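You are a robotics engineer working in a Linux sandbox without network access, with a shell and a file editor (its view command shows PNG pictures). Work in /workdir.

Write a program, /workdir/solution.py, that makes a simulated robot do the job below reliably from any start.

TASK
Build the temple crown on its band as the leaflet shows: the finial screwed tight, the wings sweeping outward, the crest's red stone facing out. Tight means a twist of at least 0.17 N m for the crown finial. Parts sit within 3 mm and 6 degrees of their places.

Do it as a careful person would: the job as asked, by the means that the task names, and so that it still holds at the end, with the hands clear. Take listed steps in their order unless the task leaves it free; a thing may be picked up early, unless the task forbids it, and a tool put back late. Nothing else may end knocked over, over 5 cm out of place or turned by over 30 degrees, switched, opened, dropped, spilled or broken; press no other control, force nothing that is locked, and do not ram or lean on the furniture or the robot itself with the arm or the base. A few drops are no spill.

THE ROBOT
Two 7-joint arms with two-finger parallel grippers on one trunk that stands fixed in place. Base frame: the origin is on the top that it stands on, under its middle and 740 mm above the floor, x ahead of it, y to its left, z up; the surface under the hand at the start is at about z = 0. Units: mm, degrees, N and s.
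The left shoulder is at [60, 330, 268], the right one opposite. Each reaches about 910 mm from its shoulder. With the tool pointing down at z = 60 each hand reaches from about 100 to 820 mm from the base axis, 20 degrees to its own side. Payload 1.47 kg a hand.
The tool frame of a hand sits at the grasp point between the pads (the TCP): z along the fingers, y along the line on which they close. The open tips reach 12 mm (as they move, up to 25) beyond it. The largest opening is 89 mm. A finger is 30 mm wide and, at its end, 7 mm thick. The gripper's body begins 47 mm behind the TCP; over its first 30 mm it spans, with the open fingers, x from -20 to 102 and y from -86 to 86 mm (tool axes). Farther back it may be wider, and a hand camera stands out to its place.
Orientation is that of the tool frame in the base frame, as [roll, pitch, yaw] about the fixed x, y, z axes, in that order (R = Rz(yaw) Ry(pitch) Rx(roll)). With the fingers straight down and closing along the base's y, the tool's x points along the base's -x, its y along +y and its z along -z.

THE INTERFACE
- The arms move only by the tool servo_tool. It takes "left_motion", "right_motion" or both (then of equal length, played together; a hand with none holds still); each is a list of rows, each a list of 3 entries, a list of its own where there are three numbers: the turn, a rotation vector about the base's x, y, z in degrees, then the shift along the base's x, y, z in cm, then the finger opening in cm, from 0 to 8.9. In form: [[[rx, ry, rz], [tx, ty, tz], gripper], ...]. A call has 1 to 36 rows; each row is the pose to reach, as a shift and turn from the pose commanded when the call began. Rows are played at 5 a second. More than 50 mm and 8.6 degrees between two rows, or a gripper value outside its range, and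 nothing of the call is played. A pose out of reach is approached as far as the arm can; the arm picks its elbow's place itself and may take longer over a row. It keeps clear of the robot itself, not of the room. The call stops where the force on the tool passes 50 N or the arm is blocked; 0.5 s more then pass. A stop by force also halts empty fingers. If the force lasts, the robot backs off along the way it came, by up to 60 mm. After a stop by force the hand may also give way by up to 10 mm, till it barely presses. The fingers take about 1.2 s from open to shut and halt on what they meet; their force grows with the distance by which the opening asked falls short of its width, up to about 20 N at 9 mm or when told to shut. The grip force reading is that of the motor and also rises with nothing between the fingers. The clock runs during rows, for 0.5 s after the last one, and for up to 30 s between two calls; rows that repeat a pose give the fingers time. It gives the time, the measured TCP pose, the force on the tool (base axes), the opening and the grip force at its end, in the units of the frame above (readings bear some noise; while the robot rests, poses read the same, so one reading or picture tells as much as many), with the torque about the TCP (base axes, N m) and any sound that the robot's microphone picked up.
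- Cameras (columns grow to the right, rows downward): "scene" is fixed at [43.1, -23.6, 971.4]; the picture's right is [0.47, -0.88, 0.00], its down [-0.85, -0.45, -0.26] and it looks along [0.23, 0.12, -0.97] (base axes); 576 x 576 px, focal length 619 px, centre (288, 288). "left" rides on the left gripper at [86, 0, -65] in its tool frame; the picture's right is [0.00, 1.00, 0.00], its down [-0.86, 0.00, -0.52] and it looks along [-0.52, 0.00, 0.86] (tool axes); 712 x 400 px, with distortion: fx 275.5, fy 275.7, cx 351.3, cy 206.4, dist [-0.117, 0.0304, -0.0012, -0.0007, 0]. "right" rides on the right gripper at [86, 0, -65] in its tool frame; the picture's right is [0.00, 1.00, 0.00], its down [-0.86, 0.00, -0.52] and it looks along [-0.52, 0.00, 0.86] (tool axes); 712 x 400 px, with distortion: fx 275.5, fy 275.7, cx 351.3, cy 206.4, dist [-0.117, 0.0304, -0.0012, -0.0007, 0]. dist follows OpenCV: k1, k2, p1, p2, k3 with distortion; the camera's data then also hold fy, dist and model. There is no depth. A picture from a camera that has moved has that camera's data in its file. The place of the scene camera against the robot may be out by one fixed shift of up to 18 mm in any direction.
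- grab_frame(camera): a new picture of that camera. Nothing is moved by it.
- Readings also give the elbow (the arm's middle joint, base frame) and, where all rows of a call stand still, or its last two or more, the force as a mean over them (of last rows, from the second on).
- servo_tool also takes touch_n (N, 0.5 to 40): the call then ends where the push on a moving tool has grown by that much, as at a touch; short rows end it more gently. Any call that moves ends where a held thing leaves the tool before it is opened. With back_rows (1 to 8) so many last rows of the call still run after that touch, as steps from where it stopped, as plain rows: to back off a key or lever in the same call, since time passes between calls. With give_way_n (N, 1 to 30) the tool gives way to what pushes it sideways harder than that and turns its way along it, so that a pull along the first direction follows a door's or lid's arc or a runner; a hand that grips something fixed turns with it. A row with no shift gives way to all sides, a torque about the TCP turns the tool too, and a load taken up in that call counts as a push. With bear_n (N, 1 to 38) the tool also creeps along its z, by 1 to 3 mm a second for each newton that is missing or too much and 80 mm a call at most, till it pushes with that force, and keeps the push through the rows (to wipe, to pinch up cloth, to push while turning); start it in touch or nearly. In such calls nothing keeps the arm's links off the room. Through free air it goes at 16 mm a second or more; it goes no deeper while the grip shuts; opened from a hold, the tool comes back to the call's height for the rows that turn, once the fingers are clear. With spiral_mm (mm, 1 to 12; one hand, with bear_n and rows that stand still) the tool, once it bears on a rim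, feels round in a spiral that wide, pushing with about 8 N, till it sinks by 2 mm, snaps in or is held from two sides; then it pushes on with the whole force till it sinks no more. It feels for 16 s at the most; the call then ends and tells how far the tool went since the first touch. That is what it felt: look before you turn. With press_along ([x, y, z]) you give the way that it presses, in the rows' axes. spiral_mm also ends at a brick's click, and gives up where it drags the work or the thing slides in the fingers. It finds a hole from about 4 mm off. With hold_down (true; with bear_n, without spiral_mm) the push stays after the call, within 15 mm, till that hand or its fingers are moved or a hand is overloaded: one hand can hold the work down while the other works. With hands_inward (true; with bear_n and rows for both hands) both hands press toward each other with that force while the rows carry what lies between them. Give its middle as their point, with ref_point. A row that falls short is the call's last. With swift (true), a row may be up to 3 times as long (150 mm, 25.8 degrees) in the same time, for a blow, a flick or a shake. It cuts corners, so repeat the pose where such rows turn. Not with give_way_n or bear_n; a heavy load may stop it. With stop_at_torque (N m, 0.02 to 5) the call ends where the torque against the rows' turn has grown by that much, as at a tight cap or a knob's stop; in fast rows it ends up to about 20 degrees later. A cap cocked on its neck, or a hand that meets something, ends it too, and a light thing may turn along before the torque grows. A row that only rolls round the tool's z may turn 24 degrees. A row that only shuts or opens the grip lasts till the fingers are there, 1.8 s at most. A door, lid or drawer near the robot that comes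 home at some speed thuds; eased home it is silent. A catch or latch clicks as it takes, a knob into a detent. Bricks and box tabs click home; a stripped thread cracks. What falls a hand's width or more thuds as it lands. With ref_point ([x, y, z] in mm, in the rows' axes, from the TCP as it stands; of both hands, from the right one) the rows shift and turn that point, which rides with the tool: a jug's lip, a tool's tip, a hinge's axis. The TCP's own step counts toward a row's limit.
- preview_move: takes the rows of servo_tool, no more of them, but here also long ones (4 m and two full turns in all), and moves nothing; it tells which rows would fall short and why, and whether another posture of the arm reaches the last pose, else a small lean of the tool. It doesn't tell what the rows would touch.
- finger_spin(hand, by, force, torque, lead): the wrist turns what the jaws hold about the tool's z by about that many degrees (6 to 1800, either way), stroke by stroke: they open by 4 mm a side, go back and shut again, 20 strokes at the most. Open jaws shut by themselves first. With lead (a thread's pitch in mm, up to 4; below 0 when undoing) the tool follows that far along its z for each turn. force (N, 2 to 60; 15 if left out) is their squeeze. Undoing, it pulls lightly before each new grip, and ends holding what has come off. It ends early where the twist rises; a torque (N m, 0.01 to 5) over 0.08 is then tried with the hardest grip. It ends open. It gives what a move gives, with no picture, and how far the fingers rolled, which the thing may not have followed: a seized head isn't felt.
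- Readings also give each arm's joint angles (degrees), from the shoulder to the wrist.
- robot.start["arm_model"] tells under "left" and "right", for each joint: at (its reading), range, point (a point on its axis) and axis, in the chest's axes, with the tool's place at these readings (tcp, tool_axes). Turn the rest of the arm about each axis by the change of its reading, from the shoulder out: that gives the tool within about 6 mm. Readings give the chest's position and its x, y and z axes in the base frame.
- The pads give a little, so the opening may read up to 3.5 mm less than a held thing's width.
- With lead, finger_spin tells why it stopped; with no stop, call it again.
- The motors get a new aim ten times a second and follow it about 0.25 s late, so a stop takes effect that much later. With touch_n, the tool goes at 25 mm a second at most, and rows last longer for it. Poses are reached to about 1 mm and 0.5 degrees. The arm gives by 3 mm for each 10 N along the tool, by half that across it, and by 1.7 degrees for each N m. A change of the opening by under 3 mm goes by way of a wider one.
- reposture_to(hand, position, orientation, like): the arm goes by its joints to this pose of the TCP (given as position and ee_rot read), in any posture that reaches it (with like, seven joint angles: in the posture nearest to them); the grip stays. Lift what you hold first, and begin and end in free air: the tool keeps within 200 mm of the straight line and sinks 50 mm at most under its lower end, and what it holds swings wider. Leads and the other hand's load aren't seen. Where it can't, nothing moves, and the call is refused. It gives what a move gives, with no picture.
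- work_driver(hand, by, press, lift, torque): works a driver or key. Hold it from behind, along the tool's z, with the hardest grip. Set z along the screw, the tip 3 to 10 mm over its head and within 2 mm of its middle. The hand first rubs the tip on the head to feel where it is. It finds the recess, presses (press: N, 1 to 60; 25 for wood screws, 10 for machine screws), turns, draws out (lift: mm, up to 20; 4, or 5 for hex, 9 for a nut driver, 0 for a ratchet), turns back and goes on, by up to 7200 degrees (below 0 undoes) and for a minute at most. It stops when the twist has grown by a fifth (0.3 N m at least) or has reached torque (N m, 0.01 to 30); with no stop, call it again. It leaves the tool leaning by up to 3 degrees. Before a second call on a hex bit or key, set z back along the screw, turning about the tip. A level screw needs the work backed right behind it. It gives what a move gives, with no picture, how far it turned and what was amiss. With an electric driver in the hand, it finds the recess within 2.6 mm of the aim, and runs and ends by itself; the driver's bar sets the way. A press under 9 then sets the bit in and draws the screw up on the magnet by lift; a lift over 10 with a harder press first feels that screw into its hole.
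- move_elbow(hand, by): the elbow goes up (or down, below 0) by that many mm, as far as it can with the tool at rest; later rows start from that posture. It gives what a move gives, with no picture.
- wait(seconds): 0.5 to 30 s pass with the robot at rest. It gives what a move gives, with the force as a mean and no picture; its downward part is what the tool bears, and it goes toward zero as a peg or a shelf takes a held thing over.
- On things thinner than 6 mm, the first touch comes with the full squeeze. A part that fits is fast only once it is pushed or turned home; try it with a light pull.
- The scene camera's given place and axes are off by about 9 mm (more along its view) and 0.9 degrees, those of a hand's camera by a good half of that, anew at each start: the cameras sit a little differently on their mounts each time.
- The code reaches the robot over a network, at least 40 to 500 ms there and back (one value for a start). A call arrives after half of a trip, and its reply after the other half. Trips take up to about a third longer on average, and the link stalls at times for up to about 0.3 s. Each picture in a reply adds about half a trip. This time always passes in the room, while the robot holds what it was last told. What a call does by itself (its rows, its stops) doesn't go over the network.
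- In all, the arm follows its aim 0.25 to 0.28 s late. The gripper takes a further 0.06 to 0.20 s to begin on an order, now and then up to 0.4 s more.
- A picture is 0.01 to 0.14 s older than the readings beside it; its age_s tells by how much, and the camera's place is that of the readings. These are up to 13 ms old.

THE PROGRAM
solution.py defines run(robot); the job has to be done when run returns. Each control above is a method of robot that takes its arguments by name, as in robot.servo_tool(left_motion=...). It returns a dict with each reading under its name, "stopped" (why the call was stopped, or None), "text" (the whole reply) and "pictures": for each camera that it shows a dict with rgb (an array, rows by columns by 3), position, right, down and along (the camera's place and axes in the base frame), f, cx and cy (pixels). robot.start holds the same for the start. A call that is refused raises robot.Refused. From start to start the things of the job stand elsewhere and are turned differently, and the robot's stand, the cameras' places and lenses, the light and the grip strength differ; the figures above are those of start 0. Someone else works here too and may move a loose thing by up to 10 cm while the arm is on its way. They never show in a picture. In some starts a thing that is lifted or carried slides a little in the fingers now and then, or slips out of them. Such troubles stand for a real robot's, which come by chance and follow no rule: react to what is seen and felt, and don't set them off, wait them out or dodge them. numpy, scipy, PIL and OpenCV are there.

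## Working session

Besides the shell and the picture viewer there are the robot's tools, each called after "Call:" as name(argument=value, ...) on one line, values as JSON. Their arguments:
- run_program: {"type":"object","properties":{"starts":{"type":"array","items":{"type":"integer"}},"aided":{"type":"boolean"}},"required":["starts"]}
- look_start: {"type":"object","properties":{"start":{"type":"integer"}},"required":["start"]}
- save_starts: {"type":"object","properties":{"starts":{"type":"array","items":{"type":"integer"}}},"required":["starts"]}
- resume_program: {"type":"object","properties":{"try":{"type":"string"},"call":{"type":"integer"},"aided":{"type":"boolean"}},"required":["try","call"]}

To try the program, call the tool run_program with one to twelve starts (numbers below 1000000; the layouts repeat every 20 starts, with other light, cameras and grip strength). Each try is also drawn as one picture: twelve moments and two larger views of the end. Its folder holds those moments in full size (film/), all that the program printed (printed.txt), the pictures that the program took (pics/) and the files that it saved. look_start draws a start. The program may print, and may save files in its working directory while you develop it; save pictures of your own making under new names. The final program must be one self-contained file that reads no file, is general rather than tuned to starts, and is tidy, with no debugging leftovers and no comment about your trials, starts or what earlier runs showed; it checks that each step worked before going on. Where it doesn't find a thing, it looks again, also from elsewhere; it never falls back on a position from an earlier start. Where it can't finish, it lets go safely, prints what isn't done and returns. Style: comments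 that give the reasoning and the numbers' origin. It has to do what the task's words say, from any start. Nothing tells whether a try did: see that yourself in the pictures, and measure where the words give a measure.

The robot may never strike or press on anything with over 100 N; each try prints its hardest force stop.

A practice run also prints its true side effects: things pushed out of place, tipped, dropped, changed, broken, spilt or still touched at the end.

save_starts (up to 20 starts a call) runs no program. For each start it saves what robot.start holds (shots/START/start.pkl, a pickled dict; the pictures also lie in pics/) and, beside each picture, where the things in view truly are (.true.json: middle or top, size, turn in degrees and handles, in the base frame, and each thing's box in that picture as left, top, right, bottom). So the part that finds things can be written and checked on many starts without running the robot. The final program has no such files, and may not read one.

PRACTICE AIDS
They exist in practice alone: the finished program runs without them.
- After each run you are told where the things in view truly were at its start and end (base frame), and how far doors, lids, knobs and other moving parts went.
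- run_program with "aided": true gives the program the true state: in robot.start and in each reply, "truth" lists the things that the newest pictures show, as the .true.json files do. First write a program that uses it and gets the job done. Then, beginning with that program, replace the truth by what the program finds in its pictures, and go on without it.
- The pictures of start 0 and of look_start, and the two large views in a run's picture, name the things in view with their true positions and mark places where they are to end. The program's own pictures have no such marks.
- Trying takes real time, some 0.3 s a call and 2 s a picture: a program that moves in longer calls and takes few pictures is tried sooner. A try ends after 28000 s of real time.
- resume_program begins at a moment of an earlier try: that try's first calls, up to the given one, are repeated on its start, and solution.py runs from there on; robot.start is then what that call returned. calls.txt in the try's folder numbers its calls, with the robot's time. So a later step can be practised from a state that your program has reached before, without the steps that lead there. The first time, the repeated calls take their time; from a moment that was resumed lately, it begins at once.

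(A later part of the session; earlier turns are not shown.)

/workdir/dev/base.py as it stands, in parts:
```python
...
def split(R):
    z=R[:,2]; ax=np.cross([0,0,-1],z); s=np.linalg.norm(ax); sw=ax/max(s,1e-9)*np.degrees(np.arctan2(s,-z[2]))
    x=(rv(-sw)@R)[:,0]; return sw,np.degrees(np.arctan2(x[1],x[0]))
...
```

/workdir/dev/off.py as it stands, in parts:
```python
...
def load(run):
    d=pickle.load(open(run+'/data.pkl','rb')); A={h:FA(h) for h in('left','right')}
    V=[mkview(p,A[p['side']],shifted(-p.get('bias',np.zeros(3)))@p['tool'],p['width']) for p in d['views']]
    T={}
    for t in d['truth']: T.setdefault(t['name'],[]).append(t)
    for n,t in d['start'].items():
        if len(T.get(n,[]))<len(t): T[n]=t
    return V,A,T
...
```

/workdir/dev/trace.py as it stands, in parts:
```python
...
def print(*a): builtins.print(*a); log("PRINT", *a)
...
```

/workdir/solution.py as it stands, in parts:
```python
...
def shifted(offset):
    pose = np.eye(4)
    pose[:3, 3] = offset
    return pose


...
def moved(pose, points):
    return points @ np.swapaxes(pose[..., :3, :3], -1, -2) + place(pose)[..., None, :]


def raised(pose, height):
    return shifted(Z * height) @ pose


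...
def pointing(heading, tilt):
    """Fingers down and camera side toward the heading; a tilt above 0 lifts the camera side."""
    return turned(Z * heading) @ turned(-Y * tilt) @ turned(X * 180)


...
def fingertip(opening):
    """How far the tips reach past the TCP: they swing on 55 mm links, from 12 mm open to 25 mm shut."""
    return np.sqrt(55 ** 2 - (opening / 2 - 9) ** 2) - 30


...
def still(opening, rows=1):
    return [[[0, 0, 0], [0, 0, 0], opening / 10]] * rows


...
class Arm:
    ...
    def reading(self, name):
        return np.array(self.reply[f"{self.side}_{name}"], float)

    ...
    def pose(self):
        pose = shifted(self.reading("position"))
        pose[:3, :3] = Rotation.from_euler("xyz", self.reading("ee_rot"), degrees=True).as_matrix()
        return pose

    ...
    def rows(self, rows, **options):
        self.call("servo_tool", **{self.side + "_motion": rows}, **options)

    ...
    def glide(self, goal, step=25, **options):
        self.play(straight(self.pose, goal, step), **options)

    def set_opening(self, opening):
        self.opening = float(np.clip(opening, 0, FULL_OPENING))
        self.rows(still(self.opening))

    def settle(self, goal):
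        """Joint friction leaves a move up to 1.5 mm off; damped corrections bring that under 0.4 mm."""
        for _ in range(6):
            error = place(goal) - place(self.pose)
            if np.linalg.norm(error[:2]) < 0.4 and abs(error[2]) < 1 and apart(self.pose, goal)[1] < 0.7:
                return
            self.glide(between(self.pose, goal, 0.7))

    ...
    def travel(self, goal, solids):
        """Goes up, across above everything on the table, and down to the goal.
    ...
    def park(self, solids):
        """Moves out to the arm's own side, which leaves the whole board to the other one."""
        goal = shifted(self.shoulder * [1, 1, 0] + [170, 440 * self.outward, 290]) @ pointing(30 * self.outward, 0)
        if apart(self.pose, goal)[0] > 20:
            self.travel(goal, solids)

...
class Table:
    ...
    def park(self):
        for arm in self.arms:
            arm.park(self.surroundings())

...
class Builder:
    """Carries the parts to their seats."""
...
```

Call:
run_program(starts=[1,4,8,9,13,14,21,23], aided=true)

```text
start 1: the program ran to its end; ended at 221 s after 148 calls; force stops 0; side effects: none; picture: runs/018_start1/film.png
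truly, at the start (base frame, mm): bedded crown band middle [245.0, -37.0, 85.0], turned -80.0 degrees; large crown tier middle [164.0, 199.0, 28.0], turned -70.0 degrees; medium crown tier middle [451.0, -14.0, 26.0], turned -57.0 degrees; small crown tier middle [192.0, -179.0, 24.0], turned -120.0 degrees; round crown fan middle [355.0, -250.0, 60.0], turned -90.0 degrees; leaf crest middle [195.0, -250.0, 48.0], turned -90.0 degrees; crown wing middle [275.0, -205.0, 46.0], turned -90.0 degrees; crown wing middle [275.0, -305.0, 46.0], turned -90.0 degrees; crown finial middle [430.0, 226.0, 33.0], turned -70.0 degrees; crown leaflet middle [623.0, 41.0, 133.0], turned -90.0 degrees; red work board middle [320.0, -50.0, 13.0], turned -90.0 degrees; folded blue t-shirt middle [346.0, -536.0, 29.0], turned -89.0 degrees; folded blue t-shirt middle [359.0, -534.0, 9.0], turned -91.0 degrees; blue work t-shirt middle [299.0, 391.0, 50.0]; yellow polishing cloth middle [541.0, 341.0, 20.0]
truly, at the end (base frame, mm): bedded crown band middle [245.0, -37.0, 85.0], turned -80.0 degrees; large crown tier middle [164.0, 199.0, 28.0], turned -63.0 degrees; medium crown tier middle [451.0, -14.0, 26.0], turned -60.0 degrees; small crown tier middle [192.0, -179.0, 24.0], turned -120.0 degrees; round crown fan middle [356.0, -251.0, 60.0], turned -90.0 degrees; leaf crest middle [195.0, -251.0, 48.0], turned -90.0 degrees; crown wing middle [275.0, -205.0, 46.0], turned -90.0 degrees; crown wing middle [275.0, -305.0, 46.0], turned -90.0 degrees; crown finial middle [429.0, 227.0, 33.0], turned -70.0 degrees; stamped ingot middle [355.0, 870.0, 8.0], turned -80.0 degrees; folded blue t-shirt middle [346.0, -536.0, 29.0], turned -89.0 degrees; folded blue t-shirt middle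 [359.0, -534.0, 9.0], turned -91.0 degrees; red gift box inner wall middle [375.0, 1032.0, 2.0], turned to -0.0 degrees (shut 90.0, open 0.0)
truly, parts that move: red gift box inner wall turns from 90 (shut) to 0 (open) degrees: -0 at the start, -0 to -0 on the way, -0 at the end
large crown tier z [-0.5 -0.  -0.9] [0. 0. 0.] t0 w57.6 [ 0.2 -0.1  0.5] t0 w57.6 [0.8 0.3 0.9] t0 w57.2 [0.5 0.2 0.3] t0 w57.2 [1.4 0.4 0.5] t1 w56.3
medium crown tier z [ 0. -0. -1.] [0. 0. 0.] t0 w44.8 [ 0.2 -0.   1.2] t0 w44.8 [0.4 0.8 4. ] t0 w44.4 [-0.2  0.5  3.8] t0 w44.4 [0.3 0.5 3.4] t0 w44.4
crown finial z [-0.3 -0.  -1. ] [0. 0. 0.] t1 w24.4 [ 0.1  0.3 -0. ] t1 w24.4 [-0.5 -0.9 -0.7] t1 w24.4 [-0.3  0.1 -1. ] t0 w24.4 [-0.  -1.  -0.6] t0 w24.4
round crown fan z [ 0.  -0.2 -1. ] [0. 0. 0.] t1 w81.1 [ 0.2 -0.1  0.3] t1 w81.1 [-0.1 -0.1 -0.1] t1 w81.1 [ 0.1 -0.1 -0.2] t1 w81.1 [0.4 0.4 0.1] t1 w81.1
leaf crest z [-0.  -0.6 -0.8] [0. 0. 0.] t0 w38.8 [0.  0.2 0.4] t0 w38.8 [ 0.7 -0.   0.5] t0 w38.8 [ 0.4 -0.3  0. ] t0 w38.8 [-0.4 -0.  -0.2] t0 w38.8

start 4: the program ran to its end; ended at 243 s after 139 calls; force stops 0; side effects: none; picture: runs/018_start4/film.png
truly, at the start (base frame, mm): bedded crown band middle [198.0, -62.0, 85.0], turned 123.0 degrees; large crown tier middle [130.0, 145.0, 16.0], turned 55.0 degrees; medium crown tier middle [394.0, -16.0, 26.0], turned -17.0 degrees; small crown tier middle [417.0, 132.0, 24.0], turned -150.0 degrees; round crown fan middle [355.0, -250.0, 60.0], turned -90.0 degrees; leaf crest middle [195.0, -250.0, 48.0], turned -90.0 degrees; crown wing middle [275.0, -205.0, 46.0], turned -90.0 degrees; crown wing middle [275.0, -305.0, 46.0], turned -90.0 degrees; crown finial middle [253.0, 182.0, 33.0],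 turned -147.0 degrees; crown leaflet middle [606.0, -92.0, 133.0], turned -93.0 degrees; red work board middle [320.0, -50.0, 13.0], turned -90.0 degrees; folded blue t-shirt middle [346.0, -536.0, 29.0], turned -89.0 degrees; folded blue t-shirt middle [359.0, -534.0, 9.0], turned -91.0 degrees; yellow polishing cloth middle [541.0, 341.0, 20.0]
truly, at the end (base frame, mm): bedded crown band middle [198.0, -62.0, 85.0], turned 123.0 degrees; large crown tier middle [131.0, 148.0, 16.0], turned 55.0 degrees; medium crown tier middle [368.0, 31.0, 26.0], turned -55.0 degrees; small crown tier middle [417.0, 132.0, 24.0], turned -150.0 degrees; round crown fan middle [351.0, -250.0, 60.0], turned -90.0 degrees; leaf crest middle [196.0, -251.0, 48.0], turned -90.0 degrees; crown wing middle [275.0, -205.0, 46.0], turned -90.0 degrees; crown wing middle [275.0, -305.0, 46.0], turned -90.0 degrees; crown finial middle [254.0, 181.0, 33.0], turned -153.0 degrees; wooden cloth tray middle [355.0, 595.0, 10.0], turned 0.0 degrees; folded blue t-shirt middle [346.0, -536.0, 29.0], turned -89.0 degrees; folded blue t-shirt middle [359.0, -534.0, 9.0], turned -91.0 degrees; round gilt casket middle [435.0, 940.0, 10.0], turned -90.0 degrees; red gift box inner wall middle [375.0, 1032.0, 2.0], turned to -0.0 degrees (shut 90.0, open 0.0)
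truly, parts that move: red gift box inner wall turns from 90 (shut) to 0 (open) degrees: -0 at the start, -0 to -0 on the way, -0 at the end
large crown tier z [-0.3 -0.  -1. ] [0. 0. 0.] t0 w57.6 [-0.5  0.7  0.2] t0 w57.6 [-0.2 -0.1  0.9] t0 w57.6 [-0.1  0.5  1. ] t0 w57.6 [-0.6 -0.1  0.8] t0 w57.6
   90.8 the left arm was stopped on its way: stopped (left hand): the held thing left the tool; the commanded pose is now the measured one now [368.0, 31.0, 26.0] 0 from [394.  -16.   12.5]
medium crown tier z [ 0. -0. -1.] [0. 0. 0.] t0 w46.0 [-0.6 -0.5  0.2] t0 w46.0
crown finial z [ 0. -0. -1.] [0. 0. 0.] t0 w25.0 [-0.1 -0.5  0.6] t0 w25.0 [ 0.2 -0.4 -0.4] t0 w25.0 [-0.4 -0.3 -0.1] t0 w25.0 [0.3 0.1 0.1] t0 w25.0
round crown fan z [ 0.  -0.2 -1. ] [0. 0. 0.] t0 w81.3 [ 0.1 -0.  -0.1] t0 w81.3 [-0.4 -0.1  0.4] t0 w81.3 [0.3 0.8 0. ] t0 w81.3 [ 0.3  0.4 -0.6] t0 w81.3
leaf crest z [-0.  -0.6 -0.8] [0. 0. 0.] t1 w38.8 [ 0.9 -0.2 -0.4] t1 w38.8 [ 0.4 -0.2 -0.2] t1 w38.8 [ 0.2 -0.5  0.6] t1 w38.8 [ 0.9 -0.5  0.2] t1 w38.8

start 8: the program ran to its end; ended at 208 s after 130 calls; force stops 0; side effects: none; picture: runs/018_start8/film.png
truly, at the start (base frame, mm): bedded crown band middle [190.0, 10.0, 85.0], turned 34.0 degrees; large crown tier middle [399.0, 5.0, 28.0], turned -59.0 degrees; medium crown tier middle [213.0, 165.0, 26.0], turned -36.0 degrees; small crown tier middle [310.0, -131.0, 24.0], turned -170.0 degrees; round crown fan middle [355.0, -200.0, 60.0], turned -90.0 degrees; leaf crest middle [195.0, -200.0, 48.0], turned -90.0 degrees; crown wing middle [275.0, -155.0, 46.0], turned -90.0 degrees; crown wing middle [275.0, -255.0, 46.0], turned -90.0 degrees; crown finial middle [438.0, 168.0, 33.0], turned -87.0 degrees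; crown leaflet middle [594.0, 17.0, 133.0], turned -90.0 degrees; red work board middle [320.0, 0.0, 13.0], turned -90.0 degrees; yellow polishing cloth middle [541.0, 391.0, 20.0]; blue work t-shirt middle [299.0, 441.0, 50.0]; washing basket middle [385.0, 444.0, 30.0], turned -90.0 degrees; pink polishing cloth middle [539.0, 495.0, 27.0]
truly, at the end (base frame, mm): bedded crown band middle [190.0, 10.0, 85.0], turned 34.0 degrees; large crown tier middle [398.0, 4.0, 28.0], turned -60.0 degrees; medium crown tier middle [213.0, 165.0, 26.0], turned -29.0 degrees; small crown tier middle [310.0, -131.0, 24.0], turned -170.0 degrees; round crown fan middle [355.0, -199.0, 60.0], turned -90.0 degrees; leaf crest middle [279.0, -202.0, 31.0], turned 179.0 degrees; crown wing middle [275.0, -155.0, 46.0], turned -90.0 degrees; crown wing middle [275.0, -255.0, 46.0], turned -90.0 degrees; crown finial middle [438.0, 169.0, 33.0], turned -87.0 degrees; red work board middle [320.0, 0.0, 13.0], turned -90.0 degrees; folded blue t-shirt middle [346.0, -486.0, 29.0], turned -89.0 degrees; folded blue t-shirt middle [359.0, -484.0, 9.0], turned -91.0 degrees
large crown tier z [ 0. -0. -1.] [0. 0. 0.] t0 w56.0 [ 0.2 -0.4  0.1] t0 w56.0 [-0.  -0.2  0.4] t0 w56.0 [-0.3  0.1  0.7] t0 w56.0 [-0.6 -0.2  0.6] t0 w56.0
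   79.8 the right arm was stopped on its way: stopped in row 5 (right hand): the held thing left the tool; the commanded pose is now the measured one now [213.0, 165.0, 26.0] 0 from [213.  165.   12.5]
medium crown tier z [ 0. -0. -1.] [0. 0. 0.] t0 w45.2
crown finial z [ 0. -0. -1.] [0. 0. 0.] t0 w24.4 [ 0.6  0.4 17.6] t2 w19.9 [ 0.3  1.4 17.2] t2 w19.9 [ 0.7  0.7 17.5] t2 w19.9 [-0.1  0.9 17.5] t2 w19.9
round crown fan z [ 0. -0. -1.] [0. 0. 0.] t0 w81.2 [-0.4 -0.3 -0.1] t0 w81.2 [0.6 0.5 1. ] t0 w81.2 [ 0.6 -0.   0.3] t0 w81.2 [0.6 0.1 0.3] t0 w81.2
leaf crest the right arm was stopped on its way: stopped (right hand): the held thing left the tool; the commanded pose is now the measured one

start 9: the program ran to its end; ended at 221 s after 149 calls; force stops 0; side effects: none; picture: runs/018_start9/film.png
truly, at the start (base frame, mm): bedded crown band middle [272.0, 46.0, 85.0], turned -5.0 degrees; large crown tier middle [426.0, -91.0, 28.0], turned 133.0 degrees; medium crown tier middle [123.0, 46.0, 14.0], turned -59.0 degrees; small crown tier middle [392.0, 119.0, 24.0], turned 94.0 degrees; round crown fan middle [355.0, -200.0, 60.0], turned -90.0 degrees; leaf crest middle [195.0, -200.0, 48.0], turned -90.0 degrees; crown wing middle [275.0, -155.0, 46.0], turned -90.0 degrees; crown wing middle [275.0, -255.0, 46.0], turned -90.0 degrees; crown finial middle [266.0, 245.0, 33.0], turned -132.0 degrees; crown leaflet middle [603.0, 37.0, 133.0], turned -91.0 degrees; red work board middle [320.0, 0.0, 13.0], turned -90.0 degrees; yellow polishing cloth middle [541.0, 391.0, 20.0]; washing basket middle [385.0, 444.0, 30.0], turned -90.0 degrees; blue work t-shirt middle [299.0, 440.0, 50.0]; folded blue t-shirt middle [345.0,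 -486.0, 29.0], turned -90.0 degrees; pink polishing cloth middle [539.0, 494.0, 27.0]
truly, at the end (base frame, mm): bedded crown band middle [272.0, 46.0, 85.0], turned -5.0 degrees; large crown tier middle [428.0, -92.0, 28.0], turned 133.0 degrees; medium crown tier middle [123.0, 45.0, 14.0], turned -60.0 degrees; small crown tier middle [392.0, 119.0, 24.0], turned 94.0 degrees; round crown fan middle [355.0, -200.0, 60.0], turned -90.0 degrees; leaf crest middle [195.0, -200.0, 48.0], turned -90.0 degrees; crown wing middle [275.0, -155.0, 46.0], turned -90.0 degrees; crown wing middle [275.0, -255.0, 46.0], turned -90.0 degrees; crown finial middle [266.0, 245.0, 33.0], turned -132.0 degrees; folded blue t-shirt middle [345.0, -486.0, 29.0], turned -90.0 degrees; blue work t-shirt middle [299.0, 440.0, 50.0]; folded blue t-shirt middle [359.0, -484.0, 9.0], turned -91.0 degrees
large crown tier z [ 0. -0. -1.] [0. 0. 0.] t0 w57.7 [-0.1 -0.   0.4] t0 w57.7 [ 0.3  0.5 -0.2] t0 w57.7 [-0.4  0.1  0.3] t0 w57.7 [0.6 0.  0.5] t0 w57.7
medium crown tier z [-0.3 -0.  -1. ] [0. 0. 0.] t0 w44.1 [-0.2 -0.4  0.6] t0 w44.1 [ 0.  -0.2  0.6] t0 w44.1 [-0.6  0.3  0.9] t0 w44.1 [ 0.3 -0.1  0.3] t0 w44.1
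crown finial z [ 0. -0. -1.] [0. 0. 0.] t0 w24.4 [-0.5  0.1  0.5] t0 w24.4 [-0.2  0.3  0. ] t0 w24.4 [-0.1  0.   0.2] t0 w24.4 [-0.1  0.3 -0.4] t0 w24.4
round crown fan z [ 0. -0. -1.] [0. 0. 0.] t0 w81.1 [0.1 0.1 0.4] t0 w81.1 [-0.4 -0.3 -0.9] t0 w81.1 [0.2 0.3 0.2] t0 w81.1 [ 0.   0.8 -0.3] t0 w81.1
leaf crest z [-0.  -0.6 -0.8] [0. 0. 0.] t0 w38.7 [ 0.5  0.3 -0.2] t0 w38.7 [ 0.1 -0.1  0.2] t0 w38.7 [ 0.7 -0.1  0.4] t0 w38.7 [0.3 0.  0.8] t0 w38.7

start 13: the program ran to its end; ended at 164 s after 122 calls; force stops 0; side effects: none; picture: runs/018_start13/film.png
truly, at the start (base frame, mm): bedded crown band middle [184.0, -17.0, 85.0], turned 16.0 degrees; large crown tier middle [406.0, 166.0, 28.0], turned 82.0 degrees; medium crown tier middle [415.0, -59.0, 26.0], turned -84.0 degrees; small crown tier middle [123.0, 145.0, 12.0], turned 81.0 degrees; round crown fan middle [355.0, -200.0, 60.0], turned -90.0 degrees; leaf crest middle [195.0, -200.0, 48.0], turned -90.0 degrees; crown wing middle [275.0, -155.0, 46.0], turned -90.0 degrees; crown wing middle [275.0, -255.0, 46.0], turned -90.0 degrees; crown finial middle [244.0, 298.0, 33.0], turned 106.0 degrees; red work board middle [320.0, 0.0, 13.0], turned -90.0 degrees; crown leaflet middle [600.0, -69.0, 133.0], turned -92.0 degrees; yellow polishing cloth middle [541.0, 391.0, 20.0]; washing basket middle [385.0, 444.0, 30.0], turned -90.0 degrees; blue work t-shirt middle [299.0, 440.0, 50.0]; pink polishing cloth middle [539.0, 494.0, 27.0]; folded blue t-shirt middle [345.0, -486.0, 29.0], turned -90.0 degrees
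truly, at the end (base frame, mm): bedded crown band middle [184.0, -17.0, 85.0], turned 16.0 degrees; large crown tier middle [406.0, 91.0, 28.0], turned 88.0 degrees; medium crown tier middle [416.0, -57.0, 26.0], turned -87.0 degrees; small crown tier middle [123.0, 145.0, 12.0], turned 81.0 degrees; round crown fan middle [355.0, -200.0, 60.0], turned -90.0 degrees; leaf crest middle [200.0, -190.0, 52.0], turned -87.0 degrees; crown wing middle [275.0, -155.0, 46.0], turned -90.0 degrees; crown wing middle [275.0, -255.0, 46.0], turned -90.0 degrees; crown finial middle [244.0, 298.0, 33.0], turned 106.0 degrees; wooden cloth tray middle [355.0, 645.0, 10.0], turned 0.0 degrees; folded blue t-shirt middle [345.0, -486.0, 29.0], turned -90.0 degrees; blue work t-shirt middle [299.0, 440.0, 50.0]; folded blue t-shirt middle [359.0, -484.0, 9.0], turned -91.0 degrees
large crown tier z [ 0. -0. -1.] [0. 0. 0.] t0 w56.6 [-0.2  0.3  0.9] t0 w56.6 [ 0.3  0.9 -0.2] t0 w56.6 [0.2 0.6 0.9] t0 w56.6 [0.1 0.5 0.5] t0 w56.6
medium crown tier z [ 0. -0. -1.] [0. 0. 0.] t0 w45.3 [-0.5  0.3  0. ] t0 w45.3 [0.1 0.4 0.9] t0 w44.8 [ 0.2 -0.1  0. ] t0 w44.8 [-0.6  0.6 -0.6] t0 w44.8
crown finial the right arm cannot reach its goal
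round crown fan z [ 0. -0. -1.] [0. 0. 0.] t0 w81.2 [ 0.   0.2 -0.7] t0 w81.2 [-0.4  0.2  0.2] t0 w81.2 [ 0.1 -0.3 -0.4] t0 w81.2 [ 0.7 -0.4 -3.1] t1 w81.2
leaf crest z [-0.  -0.6 -0.8] [0. 0. 0.] t0 w38.8 [-0.1 -0.8  0.8] t0 w38.8 [ 0.1 -0.5 -0.9] t5 w38.4 [ 0.6 -0.3 -0.9] t5 w38.4 [ 0.5 -0.1 -1.3] t5 w38.4

start 14: the program ran to its end; ended at 211 s after 148 calls; force stops 0; side effects: none; picture: runs/018_start14/film.png
truly, at the start (base frame, mm): bedded crown band middle [380.0, 137.0, 85.0], turned 171.0 degrees; large crown tier middle [169.0, 182.0, 28.0], turned -163.0 degrees; medium crown tier middle [440.0, 5.0, 26.0], turned 65.0 degrees; small crown tier middle [102.0, -97.0, 12.0], turned 53.0 degrees; round crown fan middle [355.0, -250.0, 60.0], turned -90.0 degrees; leaf crest middle [195.0, -250.0, 48.0], turned -90.0 degrees; crown wing middle [275.0, -205.0, 46.0], turned -90.0 degrees; crown wing middle [275.0, -305.0, 46.0], turned -90.0 degrees; crown finial middle [122.0, 109.0, 21.0], turned -67.0 degrees; crown leaflet middle [610.0, -16.0, 133.0], turned -87.0 degrees; red work board middle [320.0, -50.0, 13.0], turned -90.0 degrees; yellow polishing cloth middle [541.0, 341.0, 20.0]; blue work t-shirt middle [299.0, 391.0, 50.0]; washing basket middle [385.0, 394.0, 30.0], turned -90.0 degrees; folded blue t-shirt middle [346.0, -536.0, 29.0], turned -89.0 degrees; pink polishing cloth middle [539.0, 445.0, 27.0]
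truly, at the end (base frame, mm): bedded crown band middle [380.0, 137.0, 85.0], turned 171.0 degrees; large crown tier middle [169.0, 183.0, 28.0], turned -163.0 degrees; medium crown tier middle [387.0, 22.0, 26.0], turned 62.0 degrees; small crown tier middle [102.0, -97.0, 12.0], turned 53.0 degrees; round crown fan middle [355.0, -251.0, 60.0], turned -90.0 degrees; leaf crest middle [195.0, -251.0, 48.0], turned -90.0 degrees; crown wing middle [275.0, -205.0, 46.0], turned -90.0 degrees; crown wing middle [275.0, -305.0, 46.0], turned -90.0 degrees; crown finial middle [122.0, 107.0, 21.0], turned -66.0 degrees; wooden cloth tray middle [355.0, 595.0, 10.0], turned 0.0 degrees; folded blue t-shirt middle [346.0, -536.0, 29.0], turned -89.0 degrees; folded blue t-shirt middle [359.0, -534.0, 9.0], turned -91.0 degrees
large crown tier z [-0.3 -0.  -1. ] [0. 0. 0.] t0 w56.4 [-0.4  0.6  0.4] t0 w56.4 [-0.2  0.5  0.8] t0 w56.4 [0.2 0.3 0.6] t0 w56.4 [0.5 0.  0.9] t0 w56.4
medium crown tier z [ 0. -0. -1.] [0. 0. 0.] t0 w45.9 [0.1 0.6 1. ] t0 w45.9 [0.  0.1 0.4] t0 w45.9 [0.4 0.2 0.9] t0 w45.9 [0.6 0.4 0.1] t0 w45.9
crown finial z [ 0. -0. -1.] [0. 0. 0.] t0 w24.8 [-0.5 -0.3 -0.1] t0 w24.8 [ 0.2 -0.4 -0.2] t0 w24.8 [ 0.6 -0.7 -0.3] t0 w24.8 [ 0.2  0.1 -0.1] t0 w24.8
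round crown fan z [ 0.  -0.2 -1. ] [0. 0. 0.] t0 w81.2 [ 0.1 -0.4 -0.2] t0 w81.2 [ 0.6  0.1 -0.5] t0 w81.2 [ 0.4 -0.5 -0.2] t0 w81.2 [ 0.5 -0.8 -0.7] t0 w81.2
leaf crest z [-0.  -0.6 -0.8] [0. 0. 0.] t0 w38.9 [ 0.3 -0.2  0.3] t0 w38.9 [ 0.9 -0.2  0.6] t0 w38.9 [ 0.4 -0.2  0.1] t0 w38.9 [ 0.3 -0.5 -0.3] t0 w38.9

start 21: the program ran to its end; ended at 198 s after 148 calls; force stops 0; side effects: none; picture: runs/018_start21/film.png
truly, at the start (base frame, mm): bedded crown band middle [245.0, -37.0, 85.0], turned -80.0 degrees; large crown tier middle [164.0, 199.0, 28.0], turned -70.0 degrees; medium crown tier middle [451.0, -14.0, 26.0], turned -57.0 degrees; small crown tier middle [192.0, -179.0, 24.0], turned -120.0 degrees; round crown fan middle [355.0, -250.0, 60.0], turned -90.0 degrees; leaf crest middle [195.0, -250.0, 48.0], turned -90.0 degrees; crown wing middle [275.0, -205.0, 46.0], turned -90.0 degrees; crown wing middle [275.0, -305.0, 46.0], turned -90.0 degrees; crown finial middle [430.0, 226.0, 33.0], turned -70.0 degrees; red work board middle [320.0, -50.0, 13.0], turned -90.0 degrees; crown leaflet middle [623.0, 41.0, 133.0], turned -90.0 degrees; folded blue t-shirt middle [346.0, -536.0, 29.0], turned -89.0 degrees; folded blue t-shirt middle [359.0, -534.0, 9.0], turned -91.0 degrees
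truly, at the end (base frame, mm): bedded crown band middle [245.0, -37.0, 85.0], turned -80.0 degrees; large crown tier middle [166.0, 199.0, 28.0], turned -70.0 degrees; medium crown tier middle [451.0, -13.0, 26.0], turned -58.0 degrees; small crown tier middle [192.0, -179.0, 24.0], turned -120.0 degrees; round crown fan middle [355.0, -249.0, 60.0], turned -90.0 degrees; leaf crest middle [196.0, -251.0, 48.0], turned -90.0 degrees; crown wing middle [275.0, -205.0, 46.0], turned -90.0 degrees; crown wing middle [275.0, -305.0, 46.0], turned -90.0 degrees; crown finial middle [432.0, 227.0, 33.0], turned -70.0 degrees; wooden cloth tray middle [355.0, 595.0, 10.0], turned 0.0 degrees; folded blue t-shirt middle [346.0, -536.0, 29.0], turned -89.0 degrees; folded blue t-shirt middle [359.0, -534.0, 9.0], turned -91.0 degrees; red gift box inner wall middle [375.0, 1032.0, 2.0], turned to -0.0 degrees (shut 90.0, open 0.0); red gift box wall top middle [375.0, 1059.0, 2.0], turned to -0.0 degrees (shut 90.0, open 0.0)
truly, parts that move: red gift box inner wall turns from 90 (shut) to 0 (open) degrees: -0 at the start, -0 to -0 on the way, -0 at the end; red gift box wall top turns from 90 (shut) to 0 (open) degrees: -0 at the start, -0 to -0 on the way, -0 at the end
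large crown tier z [-0.5 -0.  -0.9] [0. 0. 0.] t1 w57.6 [-0.4 -0.7  0.2] t1 w57.6 [-0.1 -0.7 -0.2] t1 w57.6 [ 0.2 -0.1  0.6] t0 w57.6 [-0.1 -0.9  0. ] t1 w57.6
medium crown tier z [ 0. -0. -1.] [0. 0. 0.] t0 w44.9 [-0.4  0.2  0.1] t0 w44.9 [ 0.4 -0.   0.5] t0 w44.9 [-0.5 -0.5  1. ] t0 w44.9 [-0.2  0.   0.1] t0 w44.9
crown finial z [-0.3 -0.  -1. ] [0. 0. 0.] t0 w24.4 [ 0.8  0.1 -0.1] t0 w24.4 [ 0.6  0.  -0.4] t0 w24.4 [ 0.5  0.1 -0.2] t0 w24.4 [ 0.8 -0.1 -0.3] t0 w24.4
round crown fan z [ 0.  -0.2 -1. ] [0. 0. 0.] t1 w81.3 [-0.2 -0.8  0.4] t1 w81.3 [-0.2 -0.9 -0.3] t1 w81.3 [ 0.7 -0.4  0.3] t1 w81.3 [-0.2 -0.1  0.3] t0 w81.3
leaf crest z [-0.  -0.6 -0.8] [0. 0. 0.] t0 w38.6 [0.5 0.7 0.5] t0 w38.6 [0.7 0.3 0.3] t0 w38.6 [-0.  -0.2  0.6] t0 w38.6 [0.5 0.1 0.3] t0 w38.6

start 23: the program ran to its end; ended at 248 s after 150 calls; force stops 0; side effects: none; picture: runs/018_start23/film.png
truly, at the start (base frame, mm): bedded crown band middle [336.0, 40.0, 85.0], turned -63.0 degrees; large crown tier middle [278.0, 306.0, 28.0], turned 24.0 degrees; medium crown tier middle [130.0, 140.0, 14.0], turned 134.0 degrees; small crown tier middle [268.0, 174.0, 24.0], turned -172.0 degrees; round crown fan middle [355.0, -150.0, 60.0], turned -90.0 degrees; leaf crest middle [195.0, -150.0, 48.0], turned -90.0 degrees; crown wing middle [275.0, -105.0, 46.0], turned -90.0 degrees; crown wing middle [275.0, -205.0, 46.0], turned -90.0 degrees; crown finial middle [418.0, 216.0, 33.0], turned -21.0 degrees; crown leaflet middle [610.0, -25.0, 133.0], turned -90.0 degrees; red work board middle [320.0, 50.0, 13.0], turned -90.0 degrees; blue work t-shirt middle [299.0, 490.0, 50.0]; folded blue t-shirt middle [345.0, -436.0, 29.0], turned -90.0 degrees;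 folded blue t-shirt middle [359.0, -434.0, 9.0], turned -91.0 degrees; yellow polishing cloth middle [541.0, 441.0, 20.0]
truly, at the end (base frame, mm): bedded crown band middle [336.0, 40.0, 85.0], turned -63.0 degrees; large crown tier middle [278.0, 306.0, 28.0], turned 24.0 degrees; medium crown tier middle [131.0, 140.0, 14.0], turned 135.0 degrees; small crown tier middle [268.0, 174.0, 24.0], turned -173.0 degrees; round crown fan middle [355.0, -150.0, 60.0], turned -90.0 degrees; leaf crest middle [195.0, -150.0, 48.0], turned -90.0 degrees; crown wing middle [275.0, -105.0, 46.0], turned -90.0 degrees; crown wing middle [275.0, -205.0, 46.0], turned -90.0 degrees; crown finial middle [419.0, 217.0, 33.0], turned -21.0 degrees; wooden cloth tray middle [355.0, 695.0, 10.0], turned 0.0 degrees; blue work t-shirt middle [299.0, 490.0, 50.0]; purple coin case middle [275.0, 1040.0, 8.0], turned -95.0 degrees; washing basket middle [385.0, 494.0, 30.0], turned -90.0 degrees; folded blue t-shirt middle [345.0, -436.0, 29.0], turned -90.0 degrees
large crown tier z [-0.3 -0.  -1. ] [0. 0. 0.] t0 w57.5 [0.5 0.8 0.7] t0 w57.5 [ 0.9 -0.   0.5] t0 w57.5 [ 0.3 -0.4  0.5] t0 w57.5 [-0.   0.3 -0. ] t0 w57.5
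medium crown tier z [ 0. -0. -1.] [0. 0. 0.] t0 w44.2 [0.4 0.5 0.2] t0 w44.2 [0. 0. 1.] t0 w44.2 [-0.   0.2  0.2] t0 w44.2 [0.3 0.8 0.1] t0 w44.2
crown finial z [ 0. -0. -1.] [0. 0. 0.] t0 w24.5 [-0.2 -0.7 -0.1] t0 w24.5 [ 0.3 -0.4 -0. ] t0 w24.5 [ 0.5 -0.7  0.3] t0 w24.5 [ 0.3 -1.   0.1] t0 w24.5
round crown fan z [ 0. -0. -1.] [0. 0. 0.] t0 w81.1 [ 0.1 -0.3 -0.4] t0 w81.1 [-0.2 -0.1 -0.4] t0 w81.1 [-0.7  0.2 -0.4] t0 w81.1 [-0.5 -0.6  0. ] t0 w81.1
leaf crest z [ 0.  -0.5 -0.9] [0. 0. 0.] t0 w38.8 [ 0.6 -0.2  0.1] t0 w38.8 [-0.1 -0.2  0.2] t0 w38.8 [-0.1  0.8  0.1] t0 w38.8 [-0.1  0.6  0.3] t0 w38.8
```

```bash
cd /workdir; grep -h . runs/018_start13/calls.txt | sed -n 55,70p | cut -c1-200; cat > dev/x4.py <<'E'

def run(robot):
    np.set_printoptions(precision=2, suppress=True, linewidth=200)
    b = Builder(robot); R, L = b.table.arms; tb = b.table; tb.park(); arm = L
    for w, tilt in ((38, 0), (38, 15), (38, 30), (38, 45), (38, 60), (38, -25), (82, 0), (82, 30), (82, 45), (4, 0)):
        o = pointing(100 if tilt >= 0 else -80, tilt); c = moved(o, np.array([[s * 15, 0, fingertip(w)] for s in (1, -1)]))[:, 2].min()
        tool = shifted([360, 200, 12 - c]) @ o
        arm.travel(raised(tool, 20), []) if tilt < 0 or w == 82 and tilt == 0 or arm.pose[1, 3] > 400 else (arm.glide(raised(arm.pose, 40)), arm.glide(raised(tool, 20)))
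        arm.set_opening(w); arm.glide(raised(tool, 5)); arm.settle(raised(tool, 4)); out = []
        for dz in (2, 0, -1, -2, -3, -4):
            goal = raised(tool, dz); arm.glide(goal); arm.rows(still(arm.opening, 3))
            h = moved(arm.pose, np.array([[s * 15, t * w / 2, fingertip(arm.width)] for s in (1, -1) for t in (1, -1)]))[:, 2].min() - 12
            out.append('%.2f/%.1f' % (h, arm.reading('contact_force')[2]))
            if arm.reading('contact_force')[2] > 8: break
        print(w, tilt, arm.width, out); arm.glide(raised(arm.pose, 20))
E
cat dev/src/[1-9]*.py dev/x4.py > solution.py
```

```text
55 73.4 s servo_tool
56 73.5 s grab_frame
57 74.9 s servo_tool
58 76.1 s servo_tool
59 77.1 s servo_tool
60 78.7 s servo_tool
61 81.8 s reposture_to
62 81.9 s grab_frame
63 85.6 s reposture_to
64 85.8 s grab_frame
65 90.7 s reposture_to
66 92.0 s servo_tool
67 92.8 s servo_tool
68 92.9 s grab_frame
69 93.7 s servo_tool
70 96.7 s servo_tool
```

Call:
run_program(starts=[7], aided=true)

```text
start 7: the program ran to its end; ended at 183 s after 171 calls; force stops 0; side effects: none; picture: runs/019_start7/film.png
truly, at the start (base frame, mm): bedded crown band middle [260.0, -50.0, 85.0], turned -90.0 degrees; large crown tier middle [445.0, -58.0, 28.0], turned 45.0 degrees; medium crown tier middle [137.0, 101.0, 14.0], turned 62.0 degrees; small crown tier middle [352.0, 63.0, 24.0], turned 156.0 degrees; round crown fan middle [355.0, -250.0, 60.0], turned -90.0 degrees; leaf crest middle [195.0, -250.0, 48.0], turned -90.0 degrees; crown wing middle [275.0, -205.0, 46.0], turned -90.0 degrees; crown wing middle [275.0, -305.0, 46.0], turned -90.0 degrees; crown finial middle [163.0, 236.0, 33.0], turned -48.0 degrees; crown leaflet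 middle [604.0, 3.0, 133.0], turned -89.0 degrees; red work board middle [320.0, -50.0, 13.0], turned -90.0 degrees; yellow polishing cloth middle [541.0, 341.0, 20.0]; washing basket middle [385.0, 394.0, 30.0], turned -90.0 degrees; blue work t-shirt middle [299.0, 391.0, 50.0]; folded blue t-shirt middle [346.0, -536.0, 29.0], turned -89.0 degrees; folded blue t-shirt middle [359.0, -534.0, 9.0], turned -91.0 degrees
truly, at the end (base frame, mm): bedded crown band middle [260.0, -50.0, 85.0], turned -90.0 degrees; large crown tier middle [445.0, -58.0, 28.0], turned 45.0 degrees; medium crown tier middle [137.0, 101.0, 14.0], turned 62.0 degrees; small crown tier middle [352.0, 63.0, 24.0], turned 156.0 degrees; round crown fan middle [355.0, -250.0, 60.0], turned -90.0 degrees; leaf crest middle [195.0, -250.0, 48.0], turned -90.0 degrees; crown wing middle [275.0, -205.0, 46.0], turned -90.0 degrees; crown wing middle [275.0, -305.0, 46.0], turned -90.0 degrees; crown finial middle [163.0, 236.0, 33.0], turned -48.0 degrees; washing basket middle [385.0, 394.0, 30.0], turned -90.0 degrees; blue work t-shirt middle [299.0, 391.0, 50.0]; yellow polishing cloth middle [541.0, 341.0, 20.0]; red work board middle [320.0, -50.0, 13.0], turned -90.0 degrees; pink polishing cloth middle [539.0, 445.0, 27.0]; crown leaflet middle [604.0, 3.0, 133.0], turned -89.0 degrees; folded blue t-shirt middle [346.0, -536.0, 29.0], turned -89.0 degrees
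38 0 38.7 ['2.53/0.1', '0.25/2.3', '0.22/5.3', '0.15/10.2']
38 15 36.7 ['2.34/0.0', '0.40/3.3', '0.32/5.4', '-0.32/9.7']
38 30 37.9 ['2.07/0.2', '0.22/0.5', '0.24/5.9', '0.23/12.0']
38 45 38.3 ['2.02/-0.2', '0.10/0.4', '0.05/6.6', '-0.12/12.9']
38 60 37.9 ['2.58/-0.6', '0.20/-0.2', '0.10/6.8', '0.12/13.4']
38 -25 38.2 ['2.89/0.3', '0.42/3.6', '0.30/5.9', '0.23/11.9']
82 0 82.8 ['1.86/0.3', '0.50/0.6', '0.23/5.1', '-0.11/9.1']
82 30 82.8 ['2.60/0.3', '0.26/3.0', '0.15/5.7', '0.04/11.7']
82 45 82.6 ['2.37/0.1', '0.02/3.0', '0.08/5.8', '-0.02/12.2']
4 0 0.0 ['1.37/0.8', '0.47/0.6', '0.24/2.1', '0.04/9.5']
```

```bash
cd /workdir; cat > dev/w2.py <<'E'
exec(open('/workdir/dev/p1.py').read().split("def setup")[0])
for k in range(20):
    s=pickle.load(open(f'shots/{k}/start.pkl','rb')); p=s['pictures']['scene']
    j=json.load(open(glob.glob(f'shots/{k}/**/*scene*.true.json',recursive=True)[0])); j=j if isinstance(j,list) else j.get('things') or j.get('truth')
    E=[]
    for t in j:
        if 'tier' in t['name'] or 'finial' in t['name']:
            b=t['box']; u,v=(b[0]+b[2])/2,(b[1]+b[3])/2; r=np.array(p['along'])+np.array(p['right'])*(u-p['cx'])/p['f']+np.array(p['down'])*(v-p['cy'])/p['f']
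            E.append((np.array(p['position'])+r*(t['centre'][2]-p['position'][2])/r[2]-t['centre'])[:2])
    print(k,np.mean(E,0).round(),np.ptp(E,axis=0).round(),end=' | ')
print(p.keys())
E
python3 dev/w2.py
```

```text
0 [-22.  -3.] [6. 1.] | 1 [-3.  8.] [1. 3.] | 2 [-10.   9.] [6. 3.] | 3 [-3. -3.] [7. 2.] | 4 [10.  7.] [3. 2.] | Traceback (most recent call last):
  File "/workdir/dev/w2.py", line 8, in <module>
    b=t['box']; u,v=(b[0]+b[2])/2,(b[1]+b[3])/2; r=np.array(p['along'])+np.array(p['right'])*(u-p['cx'])/p['f']+np.array(p['down'])*(v-p['cy'])/p['f']
      ~^^^^^^^
KeyError: 'box'
```

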